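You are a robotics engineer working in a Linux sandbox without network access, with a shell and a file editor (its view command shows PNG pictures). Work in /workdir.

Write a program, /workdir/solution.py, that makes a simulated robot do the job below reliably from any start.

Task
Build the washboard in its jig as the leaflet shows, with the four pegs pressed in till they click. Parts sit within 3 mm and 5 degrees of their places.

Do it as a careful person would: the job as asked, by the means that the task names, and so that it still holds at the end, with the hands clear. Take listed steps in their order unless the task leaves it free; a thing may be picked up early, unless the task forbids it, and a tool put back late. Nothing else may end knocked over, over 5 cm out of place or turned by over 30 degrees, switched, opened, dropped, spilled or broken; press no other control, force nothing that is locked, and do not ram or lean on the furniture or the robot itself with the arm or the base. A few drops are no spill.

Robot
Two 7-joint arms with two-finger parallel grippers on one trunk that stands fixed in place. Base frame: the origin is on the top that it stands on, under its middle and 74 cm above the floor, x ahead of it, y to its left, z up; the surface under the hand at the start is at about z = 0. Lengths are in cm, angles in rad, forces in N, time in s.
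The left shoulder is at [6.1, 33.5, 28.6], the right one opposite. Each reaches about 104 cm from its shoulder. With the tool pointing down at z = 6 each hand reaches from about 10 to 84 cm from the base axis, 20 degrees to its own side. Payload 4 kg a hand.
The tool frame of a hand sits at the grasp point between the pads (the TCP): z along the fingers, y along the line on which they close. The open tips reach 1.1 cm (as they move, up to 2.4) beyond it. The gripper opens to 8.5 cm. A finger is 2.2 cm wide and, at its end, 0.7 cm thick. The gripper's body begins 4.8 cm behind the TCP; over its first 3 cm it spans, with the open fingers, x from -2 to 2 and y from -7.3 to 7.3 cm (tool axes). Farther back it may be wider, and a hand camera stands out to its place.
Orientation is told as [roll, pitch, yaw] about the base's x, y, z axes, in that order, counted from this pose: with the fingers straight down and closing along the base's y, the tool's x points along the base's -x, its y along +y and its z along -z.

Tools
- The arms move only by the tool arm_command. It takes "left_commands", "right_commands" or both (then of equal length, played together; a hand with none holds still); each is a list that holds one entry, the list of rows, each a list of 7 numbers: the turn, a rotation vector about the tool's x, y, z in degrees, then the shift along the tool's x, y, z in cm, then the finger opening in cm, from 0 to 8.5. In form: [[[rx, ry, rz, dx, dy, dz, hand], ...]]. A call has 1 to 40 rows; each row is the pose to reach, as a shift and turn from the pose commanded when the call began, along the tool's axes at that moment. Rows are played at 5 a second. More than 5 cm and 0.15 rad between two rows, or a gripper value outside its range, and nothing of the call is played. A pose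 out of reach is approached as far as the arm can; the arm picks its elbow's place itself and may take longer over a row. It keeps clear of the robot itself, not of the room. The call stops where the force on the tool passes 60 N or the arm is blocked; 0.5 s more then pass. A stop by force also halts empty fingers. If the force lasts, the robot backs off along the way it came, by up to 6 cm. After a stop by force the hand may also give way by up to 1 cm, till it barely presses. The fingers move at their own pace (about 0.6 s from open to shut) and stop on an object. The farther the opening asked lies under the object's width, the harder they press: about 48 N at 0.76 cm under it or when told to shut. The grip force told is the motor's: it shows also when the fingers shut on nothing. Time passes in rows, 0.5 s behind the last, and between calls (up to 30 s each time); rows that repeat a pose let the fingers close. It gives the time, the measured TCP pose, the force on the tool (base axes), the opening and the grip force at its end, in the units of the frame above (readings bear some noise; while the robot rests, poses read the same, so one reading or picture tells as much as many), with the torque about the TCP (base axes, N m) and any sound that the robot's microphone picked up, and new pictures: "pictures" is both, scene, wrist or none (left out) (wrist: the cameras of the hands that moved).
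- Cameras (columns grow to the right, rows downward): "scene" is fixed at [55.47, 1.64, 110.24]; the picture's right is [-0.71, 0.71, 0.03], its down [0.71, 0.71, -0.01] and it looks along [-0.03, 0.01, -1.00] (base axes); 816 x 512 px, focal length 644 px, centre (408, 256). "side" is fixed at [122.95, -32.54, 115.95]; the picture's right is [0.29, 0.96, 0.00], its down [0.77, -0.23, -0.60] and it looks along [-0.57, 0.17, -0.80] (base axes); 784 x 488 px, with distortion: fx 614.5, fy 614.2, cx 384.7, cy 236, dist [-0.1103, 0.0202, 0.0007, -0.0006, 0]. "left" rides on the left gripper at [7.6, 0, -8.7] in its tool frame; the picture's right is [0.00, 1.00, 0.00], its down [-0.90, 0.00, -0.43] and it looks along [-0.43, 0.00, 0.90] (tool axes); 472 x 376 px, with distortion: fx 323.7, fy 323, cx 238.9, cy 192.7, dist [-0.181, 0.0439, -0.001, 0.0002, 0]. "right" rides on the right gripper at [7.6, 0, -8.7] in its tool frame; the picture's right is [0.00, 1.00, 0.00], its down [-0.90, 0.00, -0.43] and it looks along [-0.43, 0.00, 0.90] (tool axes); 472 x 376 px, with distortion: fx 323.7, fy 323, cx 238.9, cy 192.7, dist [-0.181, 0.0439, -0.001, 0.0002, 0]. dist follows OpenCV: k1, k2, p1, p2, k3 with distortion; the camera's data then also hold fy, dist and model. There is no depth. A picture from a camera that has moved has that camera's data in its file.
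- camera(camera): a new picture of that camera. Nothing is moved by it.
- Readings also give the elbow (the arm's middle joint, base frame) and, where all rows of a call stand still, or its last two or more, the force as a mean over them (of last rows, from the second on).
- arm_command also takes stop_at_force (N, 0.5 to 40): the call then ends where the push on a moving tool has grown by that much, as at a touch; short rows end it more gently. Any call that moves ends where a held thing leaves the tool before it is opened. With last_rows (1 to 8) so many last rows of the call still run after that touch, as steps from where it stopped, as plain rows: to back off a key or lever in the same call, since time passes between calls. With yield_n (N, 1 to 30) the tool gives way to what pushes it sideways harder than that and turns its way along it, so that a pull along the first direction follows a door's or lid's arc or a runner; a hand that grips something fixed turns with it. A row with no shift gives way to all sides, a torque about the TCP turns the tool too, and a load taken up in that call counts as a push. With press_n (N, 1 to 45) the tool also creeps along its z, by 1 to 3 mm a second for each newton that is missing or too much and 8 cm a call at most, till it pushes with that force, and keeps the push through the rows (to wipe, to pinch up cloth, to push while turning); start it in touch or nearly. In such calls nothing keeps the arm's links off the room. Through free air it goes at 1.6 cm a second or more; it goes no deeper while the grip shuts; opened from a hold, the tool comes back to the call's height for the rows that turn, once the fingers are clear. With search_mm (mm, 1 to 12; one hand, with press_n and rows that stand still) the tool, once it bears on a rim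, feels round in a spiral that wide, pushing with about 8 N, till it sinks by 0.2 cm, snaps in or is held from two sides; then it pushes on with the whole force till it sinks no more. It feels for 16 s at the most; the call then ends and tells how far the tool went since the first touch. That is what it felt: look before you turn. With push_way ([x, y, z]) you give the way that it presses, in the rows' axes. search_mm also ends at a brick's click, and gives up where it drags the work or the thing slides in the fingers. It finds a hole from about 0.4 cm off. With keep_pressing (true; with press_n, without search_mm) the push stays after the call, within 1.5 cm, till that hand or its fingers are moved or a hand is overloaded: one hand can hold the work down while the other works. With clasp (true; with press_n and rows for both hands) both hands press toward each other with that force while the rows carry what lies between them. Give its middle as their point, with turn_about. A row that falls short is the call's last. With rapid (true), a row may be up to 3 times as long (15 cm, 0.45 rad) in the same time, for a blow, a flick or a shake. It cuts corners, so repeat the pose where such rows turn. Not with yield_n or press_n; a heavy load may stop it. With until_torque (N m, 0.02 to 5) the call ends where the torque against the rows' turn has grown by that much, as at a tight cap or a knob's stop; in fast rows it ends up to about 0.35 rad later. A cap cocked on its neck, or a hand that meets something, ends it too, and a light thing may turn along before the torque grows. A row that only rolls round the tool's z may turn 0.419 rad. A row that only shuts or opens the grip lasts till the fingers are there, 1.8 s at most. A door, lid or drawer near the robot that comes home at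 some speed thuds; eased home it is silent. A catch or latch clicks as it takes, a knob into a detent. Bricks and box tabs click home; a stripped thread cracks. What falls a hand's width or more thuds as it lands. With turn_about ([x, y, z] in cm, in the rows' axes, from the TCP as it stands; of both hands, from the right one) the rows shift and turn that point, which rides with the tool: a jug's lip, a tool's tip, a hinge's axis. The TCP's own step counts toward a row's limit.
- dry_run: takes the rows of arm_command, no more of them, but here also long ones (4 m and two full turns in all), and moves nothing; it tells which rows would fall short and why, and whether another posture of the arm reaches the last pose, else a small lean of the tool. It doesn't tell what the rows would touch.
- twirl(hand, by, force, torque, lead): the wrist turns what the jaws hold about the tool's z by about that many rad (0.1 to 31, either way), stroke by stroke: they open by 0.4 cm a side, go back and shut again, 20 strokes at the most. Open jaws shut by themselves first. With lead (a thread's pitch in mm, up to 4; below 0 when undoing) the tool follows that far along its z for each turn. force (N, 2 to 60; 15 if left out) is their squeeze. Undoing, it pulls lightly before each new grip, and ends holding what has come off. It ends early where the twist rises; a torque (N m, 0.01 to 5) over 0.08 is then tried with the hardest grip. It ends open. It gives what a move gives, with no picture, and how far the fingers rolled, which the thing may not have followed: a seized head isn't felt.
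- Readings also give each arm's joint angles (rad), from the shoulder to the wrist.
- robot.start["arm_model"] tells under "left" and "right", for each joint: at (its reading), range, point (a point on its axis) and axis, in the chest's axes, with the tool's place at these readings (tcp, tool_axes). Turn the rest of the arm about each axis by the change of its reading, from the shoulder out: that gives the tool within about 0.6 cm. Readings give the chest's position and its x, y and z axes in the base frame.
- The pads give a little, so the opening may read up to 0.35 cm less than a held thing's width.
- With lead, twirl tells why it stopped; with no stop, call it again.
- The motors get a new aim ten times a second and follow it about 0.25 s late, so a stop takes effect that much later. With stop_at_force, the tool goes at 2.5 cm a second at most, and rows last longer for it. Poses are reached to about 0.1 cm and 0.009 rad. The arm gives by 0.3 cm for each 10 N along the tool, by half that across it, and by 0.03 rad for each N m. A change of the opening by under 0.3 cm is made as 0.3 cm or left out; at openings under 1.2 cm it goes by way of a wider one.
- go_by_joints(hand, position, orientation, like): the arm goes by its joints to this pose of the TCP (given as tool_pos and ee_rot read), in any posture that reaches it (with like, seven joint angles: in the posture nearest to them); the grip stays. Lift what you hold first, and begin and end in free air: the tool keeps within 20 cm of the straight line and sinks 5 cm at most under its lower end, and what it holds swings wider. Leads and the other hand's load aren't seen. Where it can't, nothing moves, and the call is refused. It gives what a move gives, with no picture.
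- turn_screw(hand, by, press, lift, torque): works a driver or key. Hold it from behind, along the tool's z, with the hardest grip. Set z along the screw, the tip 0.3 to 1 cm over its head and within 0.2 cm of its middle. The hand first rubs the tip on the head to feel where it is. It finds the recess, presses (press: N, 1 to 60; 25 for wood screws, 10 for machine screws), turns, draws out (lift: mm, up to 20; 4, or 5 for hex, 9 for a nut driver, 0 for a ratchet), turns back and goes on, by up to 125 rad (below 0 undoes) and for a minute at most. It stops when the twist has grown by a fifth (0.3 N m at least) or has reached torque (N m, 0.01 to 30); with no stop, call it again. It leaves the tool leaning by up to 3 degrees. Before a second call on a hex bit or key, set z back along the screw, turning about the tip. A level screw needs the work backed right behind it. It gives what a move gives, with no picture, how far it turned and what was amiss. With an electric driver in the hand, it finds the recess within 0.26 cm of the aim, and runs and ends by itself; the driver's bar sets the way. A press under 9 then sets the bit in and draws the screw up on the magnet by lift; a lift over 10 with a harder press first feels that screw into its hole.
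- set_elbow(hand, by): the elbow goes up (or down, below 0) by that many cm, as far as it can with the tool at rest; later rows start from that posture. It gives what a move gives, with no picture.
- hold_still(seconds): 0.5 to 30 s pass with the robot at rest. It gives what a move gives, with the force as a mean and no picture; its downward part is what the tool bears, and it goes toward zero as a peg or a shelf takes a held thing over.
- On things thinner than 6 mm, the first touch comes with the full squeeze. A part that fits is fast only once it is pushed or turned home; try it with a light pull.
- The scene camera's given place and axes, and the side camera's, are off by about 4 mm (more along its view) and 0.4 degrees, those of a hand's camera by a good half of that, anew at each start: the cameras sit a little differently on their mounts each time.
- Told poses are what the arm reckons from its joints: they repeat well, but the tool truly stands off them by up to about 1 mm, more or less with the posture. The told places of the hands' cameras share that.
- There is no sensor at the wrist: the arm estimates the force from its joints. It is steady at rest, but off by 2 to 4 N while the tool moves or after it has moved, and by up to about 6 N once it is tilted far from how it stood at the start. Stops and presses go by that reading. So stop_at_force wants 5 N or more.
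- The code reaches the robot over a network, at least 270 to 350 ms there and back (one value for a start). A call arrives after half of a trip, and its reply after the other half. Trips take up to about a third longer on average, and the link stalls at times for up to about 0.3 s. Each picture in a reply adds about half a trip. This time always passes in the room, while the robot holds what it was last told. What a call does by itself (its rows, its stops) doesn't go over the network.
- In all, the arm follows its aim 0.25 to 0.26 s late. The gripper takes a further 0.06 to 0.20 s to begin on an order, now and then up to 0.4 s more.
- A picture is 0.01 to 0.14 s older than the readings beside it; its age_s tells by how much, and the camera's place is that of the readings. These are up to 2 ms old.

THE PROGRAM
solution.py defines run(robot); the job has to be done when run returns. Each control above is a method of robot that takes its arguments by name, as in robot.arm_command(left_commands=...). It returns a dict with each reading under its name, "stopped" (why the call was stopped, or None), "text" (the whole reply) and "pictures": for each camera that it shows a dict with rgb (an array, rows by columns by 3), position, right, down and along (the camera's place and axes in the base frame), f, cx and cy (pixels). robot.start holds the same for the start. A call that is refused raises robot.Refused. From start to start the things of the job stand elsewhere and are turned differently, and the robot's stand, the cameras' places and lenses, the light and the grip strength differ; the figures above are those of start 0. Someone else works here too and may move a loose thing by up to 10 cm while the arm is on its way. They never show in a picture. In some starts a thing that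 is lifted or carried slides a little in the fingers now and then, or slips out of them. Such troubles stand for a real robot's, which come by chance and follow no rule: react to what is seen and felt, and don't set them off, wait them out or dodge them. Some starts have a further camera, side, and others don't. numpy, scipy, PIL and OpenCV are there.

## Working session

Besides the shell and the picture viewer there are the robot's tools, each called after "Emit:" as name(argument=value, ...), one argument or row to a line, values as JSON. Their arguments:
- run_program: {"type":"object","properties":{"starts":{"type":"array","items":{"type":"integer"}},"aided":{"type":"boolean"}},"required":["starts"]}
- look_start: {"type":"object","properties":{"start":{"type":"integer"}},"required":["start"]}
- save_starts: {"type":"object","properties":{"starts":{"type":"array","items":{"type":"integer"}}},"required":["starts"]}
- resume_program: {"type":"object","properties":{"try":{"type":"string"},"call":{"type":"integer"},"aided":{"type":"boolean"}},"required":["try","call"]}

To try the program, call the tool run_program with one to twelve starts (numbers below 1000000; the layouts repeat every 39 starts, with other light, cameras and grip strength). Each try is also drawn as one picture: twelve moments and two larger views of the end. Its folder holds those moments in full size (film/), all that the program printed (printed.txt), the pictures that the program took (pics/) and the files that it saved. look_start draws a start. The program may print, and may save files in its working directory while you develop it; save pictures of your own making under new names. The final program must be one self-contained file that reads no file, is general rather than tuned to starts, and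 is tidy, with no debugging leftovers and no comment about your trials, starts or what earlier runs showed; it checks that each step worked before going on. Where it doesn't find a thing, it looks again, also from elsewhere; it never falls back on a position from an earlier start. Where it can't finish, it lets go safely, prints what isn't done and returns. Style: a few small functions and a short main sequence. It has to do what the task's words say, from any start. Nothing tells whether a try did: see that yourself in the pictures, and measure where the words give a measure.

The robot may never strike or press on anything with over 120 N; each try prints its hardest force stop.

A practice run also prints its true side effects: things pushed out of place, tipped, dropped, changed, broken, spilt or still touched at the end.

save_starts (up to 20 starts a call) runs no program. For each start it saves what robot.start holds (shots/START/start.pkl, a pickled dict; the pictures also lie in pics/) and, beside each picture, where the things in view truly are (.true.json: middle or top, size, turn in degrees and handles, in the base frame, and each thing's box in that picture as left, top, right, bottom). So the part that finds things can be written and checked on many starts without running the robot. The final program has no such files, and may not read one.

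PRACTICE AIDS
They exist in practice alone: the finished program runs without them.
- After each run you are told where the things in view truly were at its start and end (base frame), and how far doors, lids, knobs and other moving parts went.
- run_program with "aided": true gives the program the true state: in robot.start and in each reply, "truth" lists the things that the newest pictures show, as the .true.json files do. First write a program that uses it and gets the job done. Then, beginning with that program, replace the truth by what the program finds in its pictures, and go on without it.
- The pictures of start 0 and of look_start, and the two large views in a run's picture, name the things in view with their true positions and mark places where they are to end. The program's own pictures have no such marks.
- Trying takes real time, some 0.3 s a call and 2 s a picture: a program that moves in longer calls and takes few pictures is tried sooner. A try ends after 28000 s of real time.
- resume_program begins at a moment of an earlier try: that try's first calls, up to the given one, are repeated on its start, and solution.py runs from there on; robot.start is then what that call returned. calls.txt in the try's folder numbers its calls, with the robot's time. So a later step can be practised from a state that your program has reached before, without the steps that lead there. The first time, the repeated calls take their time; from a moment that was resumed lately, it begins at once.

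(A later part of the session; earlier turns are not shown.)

```bash
cd /workdir && ls && wc -l src/* && cat v/pn2.txt; ps aux | grep python | head
```

```text
__pycache__
ba1.py
build.sh
ckpt.py
dev
ed.py
kin.py
lg.sh
lib0.py
mkdrop.py
mont.py
offline.py
padfit.py
pics
resume.sh
runs
shots
showfit.py
smoke.py
solution.py
src
src_old1
src_old2
src_old3
start0
t_board.py
t_built.py
t_chg.py
t_ck.py
t_cue.py
t_depth.py
t_fall.py
t_fallviews.py
t_find.py
t_guess.py
t_headplan.py
t_inhand.py
t_leaf.py
t_pads.py
t_peg.py
t_peg2.py
t_peg3.py
t_peg4.py
t_peg5.py
t_pegcheck.py
t_pegchroma.py
t_pegcol.py
t_pegfar.py
t_pegnear.py
t_pegnear2.py
t_pegplan.py
t_pegset.py
t_pegshape.py
t_pegshow.py
t_pegtint.py
t_pegviews.py
t_probe.py
t_scan.py
t_sits.py
t_spots.py
t_stock.py
t_survey.py
t_vis.py
t_wall.py
tr.py
v
vis0.py
  146 src/10_geometry.py
  194 src/20_shapes.py
  196 src/30_camera.py
  244 src/40_arm.py
  221 src/50_find.py
  251 src/60_bench.py
  425 src/70_work.py
   41 src/80_pegs.py
  133 src/90_main.py
 1851 total
agent    12501  0.0  0.0   4320  2640 ?        S    18:36   0:00 grep python
```

```bash
cd /workdir && cat src/10_geometry.py src/20_shapes.py src/30_camera.py
```

```text
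"""Builds the washboard in its jig: leg, four rails, two boards, second leg, four pegs.

Lengths are in cm and angles in rad. A pose is a 4 x 4 matrix in the base frame, unless it is
said to be in another. Parts are found in the pictures of the hand cameras, and measured by laying
the edges of their known shapes on those in the picture: before the grasp, in the hand, and in place.
"""
from collections import Counter, namedtuple
from copy import copy
from itertools import product

import cv2
import numpy as np
from numpy.linalg import inv, norm
from scipy.spatial.transform import Rotation

# ---------------------------------------------------------------- sizes of the kit

JIG_TOP = 1.0                        # the floor of the jig; its x runs from HEAD to FEET
MORTISES = (-15.2, -8.0, -3.0, 10.5)  # along a leg, from its middle
RAIL_BODY, RAIL_END = 6.5, 8.4       # from a rail's middle to its shoulders and to its ends
BOARD_HALF_HEIGHT = 6.45
PEG_HEAD, PEG_SHANK, PEG_HALF = 0.95, 0.28, 1.2   # two radii, and the length of head and of shank
TRAY_TOP = 0.8                       # the parts are laid out on trays
HOLDERS = (-9.6, -3.2, 3.2, 9.6)     # along the rail tray, from its middle
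RIB = 0.87                           # from one rib of the panel to the next
BOARDS = ("head board", "ribbed panel")
UP = np.array([0.0, 0.0, 1.0])


class Stuck(Exception):
    """A step did not work out; astray is a thing that has to be looked for anew."""

    def __init__(self, why, astray=None):
        super().__init__(why)
        self.astray = astray


# ---------------------------------------------------------------- poses


def frame(position=(0, 0, 0), axes=np.eye(3)):
    pose = np.eye(4)
    pose[:3, :3], pose[:3, 3] = axes, position
    return pose


def shift(x=0.0, y=0.0, z=0.0):
    return frame((x, y, z))


def turn(x=0.0, y=0.0, z=0.0):
    return frame(axes=Rotation.from_rotvec([x, y, z]).as_matrix())


def twist(six):
    return shift(*six[:3]) @ turn(*six[3:])


def untwist(pose):
    return np.r_[pose[:3, 3], Rotation.from_matrix(pose[:3, :3]).as_rotvec()]


def level(x, y, z, yaw):
    return shift(x, y, z) @ turn(z=yaw)


def heading(pose):
    return np.arctan2(pose[1, 0], pose[0, 0])


def apply(pose, points):
    return np.asarray(points) @ pose[:3, :3].T + pose[:3, 3]


def distance(a, b):
    return norm(a[:3, 3] - b[:3, 3])


def angle_between(a, b):
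    return norm(untwist(inv(a) @ b)[3:])


def wrap(angle):
    return (angle + np.pi) % (2 * np.pi) - np.pi


def swing(start, end):
    """The rotation vector of the least turn that takes one direction to another."""
    axis = np.cross(start, end)
    if norm(axis) < 1e-9:
        return np.array([np.pi * (start @ end < 0), 0, 0])
    return axis / norm(axis) * np.arctan2(norm(axis), start @ end)


def line(start, end, step, turn_step=0.12):
    """Evenly spaced poses after start, up to end."""
    change = untwist(inv(start) @ end)
    count = int(max(1, np.ceil(norm(change[:3]) / step), np.ceil(norm(change[3:]) / turn_step)))
    return [start @ twist(change * k / count) for k in range(1, count + 1)]


def box(middle, half):
    return frame(middle), np.array(half, float)


def placed(pose, boxes):
    return [(pose @ place, half) for place, half in boxes]


def box_points(boxes, spacing=1.5):
    """Points that fill the boxes."""
    grids = [apply(place, list(product(*(np.linspace(-size, size, int(2 * size / spacing) + 2) for size in half))))
             for place, half in boxes]
    return np.concatenate([np.zeros((0, 3)), *grids])


def beyond(points, place, half):
    """How far each point is from a box; below 0 inside it."""
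    x, y, z = np.moveaxis(np.abs((points - place[:3, 3]) @ place[:3, :3]) - half, -1, 0)
    outside = np.sqrt(np.maximum(x, 0) ** 2 + np.maximum(y, 0) ** 2 + np.maximum(z, 0) ** 2)
    return outside + np.minimum(np.maximum(np.maximum(x, y), z), 0)


def gaps(centres, radii, boxes, enough=2.0):
    """For each row of balls: how near it comes to the boxes, up to a gap that is enough."""
    nearest, middles = np.full(len(centres), enough), centres.mean(1)
    sizes = (norm(centres - middles[:, None], axis=2) + radii).max(1)
    for one in boxes:
        near = beyond(middles, *one) < sizes + nearest
        if near.any():
            nearest[near] = np.minimum(nearest[near], (beyond(centres[near], *one) - radii).min(1))
    return nearest


def hidden(eye, points, boxes):
    """Which points have a box between them and the eye."""
    blocked = np.zeros(len(points), bool)
    for place, half in boxes:
        start = (eye - place[:3, 3]) @ place[:3, :3]
        rays = (points - eye) @ place[:3, :3] + 1e-12
        near, far = (0.01 - half - start) / rays, (half - 0.01 - start) / rays
        enter, leave = np.minimum(near, far).max(1), np.maximum(near, far).min(1)
        blocked |= (enter < leave) & (enter < 1) & (leave > 0)
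    return blocked


# ---------------------------------------------------------------- shapes


class Shape:
    """Boxes that stand for a thing, and points on its edges, each with the edge's direction and darker side."""

    def __init__(self, *boxes):
        self.boxes = list(boxes)
        self.edges = np.zeros((0, 3, 3))

    def add(self, points, along, darker=(0, 0, 0)):
        self.edges = np.r_[self.edges, np.stack(np.broadcast_arrays(points, along, darker), axis=1)]

    def line(self, start, end, count, darker=(0, 0, 0)):
        along = np.subtract(end, start)
        self.add(np.linspace(start, end, count + 2)[1:-1], along / norm(along), darker)

    def rectangle(self, middle, half_x, half_y, counts, dark_inside=0):
        x, y, z = middle
        for side in (-1, 1):
            dark = -side * dark_inside
            self.line((x - half_x, y + side * half_y, z), (x + half_x, y + side * half_y, z), counts[0], (0, dark, 0))
            self.line((x + side * half_x, y - half_y, z), (x + side * half_x, y + half_y, z), counts[1], (dark, 0, 0))

    def circle(self, z, radius, count, dark_inside=0):
        angles = np.linspace(0, 2 * np.pi, count, endpoint=False)
        outward = np.c_[np.cos(angles), np.sin(angles), np.zeros(count)]
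        self.add(radius * outward + z * UP, np.cross(UP, outward), -dark_inside * outward)

    def seen_from(self, eye):
        return self.edges


class Plate(Shape):
    """A plate on the table, known by its outline."""

    def __init__(self, half_x, half_y, top, dark, *boxes):
        super().__init__(box((0, 0, top / 2), (half_x, half_y, top / 2)), *boxes)
        self.dark = dark
        self.rectangle((0, 0, top), half_x, half_y, (int(2.5 * half_x) + 5, int(2.5 * half_y) + 5), dark_inside=1)

    def seen_from(self, eye):
        edges = self.edges.copy()
        edges[np.sum((eye - edges[:, 0]) * edges[:, 2], axis=1) < 0, 0, 2] = 0
        edges[:, 2] *= self.dark
        return edges


class Board(Shape):
    """Upright, with its faces toward y; known by its outline and, if it has ribs, by their ends."""

    def __init__(self, half_width, bevel, ribs=0):
        super().__init__(box((0, 0, 0), (half_width - 0.1, 0.1, BOARD_HALF_HEIGHT - 0.1)))
        self.core, self.bevel, self.ribs = np.array([half_width, 0.3, BOARD_HALF_HEIGHT]) - bevel, bevel, ribs
        rate = np.pi * ribs / half_width
        for x, side in product(np.linspace(-half_width, half_width, 4 * ribs + 1)[1:-1], (-1, 1)):
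            along = np.array([1, -side * 0.09 * rate * np.sin(rate * x), 0])
            self.add([(x, side * (0.21 + 0.09 * np.cos(rate * x)), BOARD_HALF_HEIGHT)], along / norm(along))

    def seen_from(self, eye):
        shape = Shape()
        for axis, signs in product(range(3), product((-1, 1), repeat=2)):
            out, along = np.insert(signs, axis, 0), np.eye(3)[axis]
            middle = out * self.core
            faces = np.sum(out * (eye - middle) > 0)
            normal = np.cross(along, eye - middle) if faces == 1 else out
            middle = middle + self.bevel * normal / norm(normal) * np.sign(normal @ out)
            if (faces == 1 or (faces == 2 and axis == 1)) and (axis > 0 or (out[2] > 0 and not self.ribs)):
                shape.line(middle - along * self.core, middle + along * self.core, 6 if axis == 1 else 16)
        return np.r_[self.edges, shape.edges]


class Peg(Shape):
    """Head up, with its neck at the origin; known by its outline."""

    radii, heights = (0.1, PEG_SHANK, PEG_SHANK, 0.94, 0.92, 0.82, 0.5), (-1.22, -1.1, -0.01, 0, 0.8, 1.02, 1.1)

    def __init__(self):
        heads = [(turn(z=yaw) @ shift(z=PEG_HALF / 2), np.array([0.88, 0.37, PEG_HALF / 2]))
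                 for yaw in np.arange(4) * np.pi / 4]
        super().__init__(*heads, box((0, 0, -PEG_HALF / 2), (PEG_SHANK, PEG_SHANK, PEG_HALF / 2)))
        for k in (0, 1, 3, 4, 5, 6):
            self.circle(self.heights[k], self.radii[k], int(8 + 32 * self.radii[k]))

    def seen_from(self, eye):
        sides = Shape()
        for k, side in product((1, 3), (-1, 1)):
            angle = np.arctan2(eye[1], eye[0]) + side * np.arccos(min(1, self.radii[k] / norm(eye[:2])))
            sides.line(*(apply(turn(z=angle), (self.radii[j], 0, self.heights[j])) for j in (k, k + 1)), 7)
        edges = np.r_[self.edges, sides.edges]
        points = edges[:, 0]
        edges[:, 2] = np.where(points[:, 2:] < 0, -0.5, 0.4) * PEG_HALF * UP - points
        rays = points + np.linspace(-2, 2, 61)[:, None, None] * (eye - points) / norm(eye - points, axis=1, keepdims=True)
        radius = np.min([np.interp(rays[..., 2] + dz, self.heights, self.radii, 0, 0) for dz in (-0.015, 0.015)], axis=0)
        return edges[~(norm(rays[..., :2], axis=-1) < radius - 0.015).any(0)]


def jig_shape():
    stops = [box((x, y, 1.5), (1.5, 0.4, 0.5)) for x in (-11.6, 13.5) for y in (-2.15, 2.15)]
    ends = [box((x, 0, 1.5), (0.4, 1.5, 0.5)) for x in (-17.55, 17.55)]
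    return Plate(19, 4, JIG_TOP, True, *stops, *ends)


def leg_shape():
    cuts = np.reshape([-17, *np.add.outer(MORTISES, (-0.675, 0.675)).ravel(), 17], (-1, 2))
    shape = Shape(*(box((0, y, 0), (17, 0.41, 1)) for y in (-1.19, 1.19)),
                  *(box(((a + b) / 2, 0, 0), ((b - a) / 2, 1, 1)) for a, b in cuts))
    shape.rectangle((0, 0, 1), 17, 1.6, (44, 5))
    for x in MORTISES:
        shape.rectangle((x, 0, 1), 0.675, 0.775, (5, 5), dark_inside=1)
    return shape


def rail_shape():
    """Upright, with its grooves facing along x; only its upper tenon has a hole for a peg."""
    side, lip, tenon_x, tenon_y = 1.185, 0.38, 0.6, 0.7
    cheeks = [box((0, k * (side + lip) / 2, 0), (side, (side - lip) / 2, RAIL_BODY)) for k in (-1, 1)]
    shape = Shape(box((0, 0, 0), (tenon_x, tenon_y, RAIL_END - 0.05)), *cheeks)
    for i, j in product((-1, 1), repeat=2):
        shape.line((i * side, j * side, -RAIL_BODY), (i * side, j * side, RAIL_BODY), 14)
        shape.line((i * side, j * lip, -RAIL_BODY), (i * side, j * lip, RAIL_BODY), 14, darker=(0, -j, 0))
        shape.line((-side, i * side, j * RAIL_BODY), (side, i * side, j * RAIL_BODY), 6)
        for k in (-1, 1):
            shape.line((i * side, j * lip, k * RAIL_BODY), (i * side, j * side, k * RAIL_BODY), 3)
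            shape.line((i * tenon_x, j * tenon_y, k * RAIL_BODY), (i * tenon_x, j * tenon_y, k * RAIL_END), 3)
    shape.circle(RAIL_END, 0.295, 16, dark_inside=1)
    return shape


def hole_shape():
    """The hole in the end of a tenon."""
    shape = Shape()
    shape.circle(0, 0.295, 24, dark_inside=1)
    return shape


def rail_tray_shape():
    holders = [box((x, y, top / 2), (half, half, top / 2))
               for x, half, top in ((-3.2, 1.6, 2.9), (3.6, 1.2, 2.2)) for y in HOLDERS]
    return Plate(6.5, 12, TRAY_TOP, False, *holders)


def panel_tray_shape():
    return Plate(7.5, 8.5, TRAY_TOP, False, *(box((x, 0, 1.6), (1.15, half, 1.6)) for x, half in ((-4.1, 4.9), (4.1, 2.35))))


def leaflet_shape():
    """A sheet that leans toward y over its base plate."""
    sheet = shift(0, -2.9, 13.3) @ turn(x=-0.47), np.array([21.5, 0.8, 15.0])
    return Plate(21, 9.65, 0.3, False, sheet, box((0, 3, 9), (14, 5.5, 9)))


def pad_shape():
    """The pads of the open fingers, in the tool's frame."""
    shape = Shape()
    for k in (-1, 1):
        shape.line((1.125, k * 4.39, -2.5), (1.125, k * 4.39, 0.6), 12, darker=(0, -k, 0))
        shape.line((1.125, k * 4.9, -2.5), (1.125, k * 4.9, -0.2), 10, darker=(0, k, 0))
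        shape.line((1.125, k * 4.4, -2.74), (1.125, k * 4.9, -2.74), 4)
        shape.line((-1.125, k * 4.275, -2.5), (-1.125, k * 4.275, 0.6), 12, darker=(0, k, 0))
        shape.line((-0.7, k * 4.275, 1.06), (0.6, k * 4.275, 1.06), 6, darker=(0, 0, -1))
    return shape


PADS = pad_shape()
SHAPES = {"jig": jig_shape(), "leg": leg_shape(), "rail": rail_shape(), "peg": Peg(), "hole": hole_shape(),
          "head board": Board(2.95, 0.14), "ribbed panel": Board(6.1, 0.02, ribs=14),
          "rail tray": rail_tray_shape(), "panel tray": panel_tray_shape(),
          "leg tray": Plate(18.5, 6, TRAY_TOP, False), "leaflet": leaflet_shape()}
FLAT = (0.5, 0.5, 0.01, 0.0003, 0.0003, 0.06)   # how far a thing may be from where it was seen, along and about its axes
ANYHOW = (0.5, 0.5, 0.5, 0.1, 0.1, 0.1)
SPREADS = {"leg": (0.5, 0.5, 0.2, 0.1, 0.01, 0.06), "rail": (0.5, 0.5, 0.01, 0.01, 0.01, 0.2),
           **dict.fromkeys(BOARDS, (0.5, 0.5, 0.01, 0.03, 0.0003, 0.1))}


class Thing:
    """Something on the table, where it was last seen."""

    def __init__(self, kind, pose, fallen=False):
        self.kind, self.pose = kind, pose
        self.shape = SHAPES[kind]
        self.fallen = fallen    # whether it may lie anyhow, not as the kit is laid out
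        self.source = pose      # where it was last picked up
        self.built = False      # whether it is in its place in the washboard
        self.pressed = False    # of a peg: whether it is home

    @property
    def spread(self):
        return np.array(FLAT if self.built else ANYHOW if self.fallen else SPREADS.get(self.kind, FLAT))

    def boxes(self):
        return placed(self.pose, self.shape.boxes)


# ---------------------------------------------------------------- pictures

CLEAR = 9.0                                        # the step in brightness of an edge that is not in doubt


class View:
    """A picture, the camera that took it, and the boxes of the fingers in it."""

    def __init__(self, picture, mount=np.eye(4), tool=None, fingers=()):
        self.rgb = cv2.GaussianBlur(picture["rgb"].astype(np.float32), (0, 0), 0.6)
        axes = np.array([picture["right"], picture["down"], picture["along"]]).T
        self.told = frame(picture["position"], Rotation.from_matrix(axes).as_matrix())
        self.pose = self.told @ mount
        self.focal = np.array([picture["f"], picture.get("fy", picture["f"])])
        self.centre = np.array([picture["cx"], picture["cy"]])
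        self.distortion = np.array(picture.get("dist", np.zeros(5)), float)
        self.tool, self.fingers = tool, list(fingers)

    @property
    def eye(self):
        return self.pose[:3, 3]

    def lens(self, points):
        """The pixels of points that are given in the camera's frame."""
        depth = np.maximum(points[..., 2], norm(points[..., :2], axis=-1) / 3 + 0.01)
        x, y = points[..., 0] / depth, points[..., 1] / depth
        k1, k2, p1, p2, k3 = self.distortion
        r = np.minimum(x * x + y * y, 2)
        gain = 1 + r * (k1 + r * (k2 + r * k3))
        bent = [x * gain + 2 * p1 * x * y + p2 * (r + 2 * x * x), y * gain + p1 * (r + 2 * y * y) + 2 * p2 * x * y]
        return np.stack(bent, axis=-1) * self.focal + self.centre

    def pixels(self, points):
        return self.lens(apply(inv(self.pose), points))

    def rays(self, pixels):
        lens = np.array([[self.focal[0], 0, self.centre[0]], [0, self.focal[1], self.centre[1]], [0, 0, 1]])
        flat = cv2.undistortPoints(np.reshape(pixels, (-1, 1, 2)).astype(float), lens, self.distortion)[:, 0]
        return np.c_[flat, np.ones(len(flat))] @ self.pose[:3, :3].T

    def on_plane(self, pixels, z):
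        rays = self.rays(pixels)
        return self.eye + rays * (z - self.eye[2]) / rays[:, 2:]

    def shows(self, points, boxes=()):
        """Which points lie in the picture and behind neither a finger nor one of the boxes."""
        pixels = self.pixels(points)
        inside = ((pixels > 3) & (pixels < np.array(self.rgb.shape[1::-1]) - 4)).all(1)
        inside[inside] = ~hidden(self.eye, points[inside], [*self.fingers, *boxes])
        return inside

    def tinted(self, tint, boxes):
        """A weighted sum of the log colours, less its wider mean; NaN on the picture's rim, the fingers and the boxes."""
        clear = np.pad(np.ones(np.subtract(self.rgb.shape[:2], 2), np.float32), 1)
        for one in [*self.fingers, *boxes]:
            cv2.fillConvexPoly(clear, cv2.convexHull(self.pixels(box_points([one], 4)).astype(np.int32)), 0)
        tinted = np.log(self.rgb + 8) @ np.float32(tint)
        mean = cv2.blur(tinted * clear, (151, 151)) / (cv2.blur(clear, (151, 151)) + 1e-6)
        return np.where(clear > 0, tinted - mean, np.nan)

    def in_tint(self, tint, contrast):
        """The view in grey, the darker the more it has of the tint; the contrast becomes a clear edge."""
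        view = copy(self)
        view.rgb = np.dstack([cv2.GaussianBlur(np.log(self.rgb + 8) @ np.float32(tint), (0, 0), 0.7) * -CLEAR / contrast] * 3)
        return view


def sample(image, pixels):
    """The image at pixels, which come as an array of rows by columns by 2."""
    pixels = pixels.astype(np.float32)
    return cv2.remap(image, pixels[..., 0], pixels[..., 1], cv2.INTER_CUBIC, borderMode=cv2.BORDER_REPLICATE)


def drawn_edges(view, edges, pose):
    """For edges at a pose in the camera's frame: their pixels, directions and normals, and the sign of the darker side."""
    pixels = view.lens(apply(pose, edges[:, 0]))
    along, darker = (view.lens(apply(pose, edges[:, 0] + 0.01 * edges[:, k])) - pixels for k in (1, 2))
    along /= norm(along, axis=1, keepdims=True) + 1e-12
    normals = along[:, ::-1] * [1, -1]
    return pixels, along, normals, np.sign(np.sum(darker * normals, axis=1, keepdims=True))


def nearest_edges(view, edges, pose, reach):
    """For edges at a pose in the camera's frame: the nearby edges of the picture, their normals and weights."""
    pixels, along, normals, darker = drawn_edges(view, edges, pose)
    offsets = np.arange(-reach - 1.5, reach + 1.6, 0.5)
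    across = pixels[:, None] + offsets[:, None] * normals[:, None]
    colours = np.mean([sample(view.rgb, across + k * along[:, None]) for k in (-1.5, 0, 1.5)], axis=0)
    change = colours[:, 2:] - colours[:, :-2]
    grey = change.mean(2)
    strength = np.sqrt(grey ** 2 + 3 * change.var(2))
    strength[darker * grey > 0] = 0
    before, here, after, offsets = strength[:, :-2], strength[:, 1:-1], strength[:, 2:], offsets[2:-2]
    score = np.sqrt(here) * ((here > before) & (here >= after)) * np.exp(-0.5 * (offsets / reach) ** 2)
    best = np.arange(len(edges)), score.argmax(1)
    found = score[best] > 0
    bend = np.minimum(before[best] - 2 * here[best] + after[best], -1e-6)
    offset = offsets[best[1]] + found * 0.25 * (before[best] - after[best]) / bend
    return pixels + offset[:, None] * normals, normals, found * np.clip((here[best] - 1.5) / 8, 0, 1)


def align(sightings, poses_for, spread, start=None, reaches=(8, 4, 2, 2)):
    """Find the numbers that lay edges on those of the pictures.

    sightings are pairs of a view and edges; poses_for(numbers) gives the pose of each in its
    camera's frame; spread is how far from 0 each number is likely to be. Returns the numbers and,
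    for each, the share of the edge points that tell of it and lie on an edge of the picture.
    """
    spread = np.array(spread, float)
    numbers = np.zeros(len(spread)) if start is None else np.array(start, float)
    for reach in reaches:
        found = [nearest_edges(view, edges, pose, reach) for (view, edges), pose in zip(sightings, poses_for(numbers))]
        pixels, normals, weights = (np.concatenate(part) for part in zip(*found))

        def misses(guess):
            drawn = [view.lens(apply(pose, edges[:, 0])) for (view, edges), pose in zip(sightings, poses_for(guess))]
            return np.sum((np.concatenate(drawn) - pixels) * normals, axis=1)

        miss = misses(numbers)
        slopes = np.array([misses(numbers + 1e-3 * nudge) - miss for nudge in np.diag(spread)]).T / 1e-3
        step = np.zeros(len(spread))
        for scale in np.geomspace(reach / 2, max(0.35, reach / 8), 8):
            weighted = slopes.T * 4 * weights / (1 + ((miss + slopes @ step) / scale) ** 2) ** 2
            step = -np.linalg.solve(weighted @ slopes + np.eye(len(step)), weighted @ miss + numbers / spread)
        numbers = numbers + step * spread
    agrees = (np.abs(miss + slopes @ step) < 0.8) * np.minimum(1, 3 * weights)
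    return numbers, agrees @ slopes ** 2 / (np.sum(slopes ** 2, axis=0) + 1e-9)


def sighting(view, thing, pose, boxes):
    """The view and those edges of the thing that it shows, if the thing is at this pose."""
    edges = thing.shape.seen_from(apply(inv(pose), view.eye))
    own = [] if thing.kind == "peg" else placed(pose, thing.shape.boxes)
    return view, edges[view.shows(apply(pose, edges[:, 0]), [*boxes, *own])]


def fit(views, thing, spread, boxes=(), pivot=None, start=np.zeros(6), reaches=(8, 4, 2, 2), play=0.0):
    """The thing's pose near its last one, and how well the pictures bear it out, from 0 to 1.

    spread is how far it may have shifted along and turned about the axes of pivot, or its own;
    play is how far each camera may be from its place.
    """
    pivot = thing.pose if pivot is None else pivot
    rest, cameras = inv(pivot) @ thing.pose, [inv(view.pose) @ pivot for view in views]
    plays = np.full(2 * len(views) if play else 0, play)
    numbers = np.r_[start, 0 * plays]
    for stage in (reaches[:1], reaches[1:]):
        sightings = [sighting(view, thing, pivot @ twist(numbers[:6]) @ rest, boxes) for view in views]
        used = [k for k, (_, edges) in enumerate(sightings) if len(edges) >= 12]
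        if not used:
            return thing.pose, 0.0

        def poses_for(guess):
            moved = twist(guess[:6]) @ rest
            return [shift(*guess[6 + 2 * k:8 + 2 * k]) @ cameras[k] @ moved for k in used]

        numbers, support = align([sightings[k] for k in used], poses_for, np.r_[spread, plays], numbers, stage)
    return pivot @ twist(numbers[:6]) @ rest, support[:3][np.array(spread[:3]) >= 0.5 * max(spread[:3])].min()


def best_of(fits):
    return max(fits, key=lambda result: result[1])


def refit(views, thing, spread, boxes, pivot=None, starts=()):
    """Like fit, but it looks farther off only if the pictures do not clearly show the thing near its last pose."""
    fits = [fit(views, thing, np.divide(spread, 3), boxes, pivot, reaches=(2.5, 2, 2))]
    if fits[0][1] < 0.65:
        fits += [fit(views, thing, spread, boxes, pivot, np.array(start, float)) for start in (np.zeros(6), *starts)]
    pose, support = best_of(fits)
    return (pose, support) if support > fits[0][1] + 0.1 else fits[0]


def calibrate(arm, views, things):
    """Find how the hand's camera sits, from its own finger pads and from things that several views show."""
    def poses(numbers):
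        return [thing.pose @ twist(six) for thing, six in zip(things, numbers[6:].reshape(-1, 6))]

    def in_cameras(numbers):
        mount, moved = twist(numbers[:6]), poses(numbers)
        return [inv(arm.camera @ mount), *(inv(view.told @ mount) @ moved[k] for view, k in pairs)]

    pads = View(arm.robot.start["pictures"][arm.hand]), PADS.edges
    boxes = [one for thing in things for one in thing.boxes()]
    spread = np.concatenate([[0.25] * 3, [0.005] * 3, *(thing.spread for thing in things)])
    numbers = np.r_[untwist(arm.mount), np.zeros(6 * len(things))]
    pairs = list(product(views, range(len(things))))
    for reaches in ((5, 3), (2, 2)) if things else ((16, 12, 8, 4, 2, 2),):
        seen = {(view, k): sighting(view, things[k], poses(numbers)[k], boxes) for view, k in pairs}
        pairs = [pair for pair in pairs if len(seen[pair][1]) >= 12]
        numbers, _ = align([pads, *(seen[pair] for pair in pairs)], in_cameras, spread, numbers, reaches)
        arm.mount = twist(numbers[:6])
        for view in views:
            view.pose = view.told @ arm.mount
```

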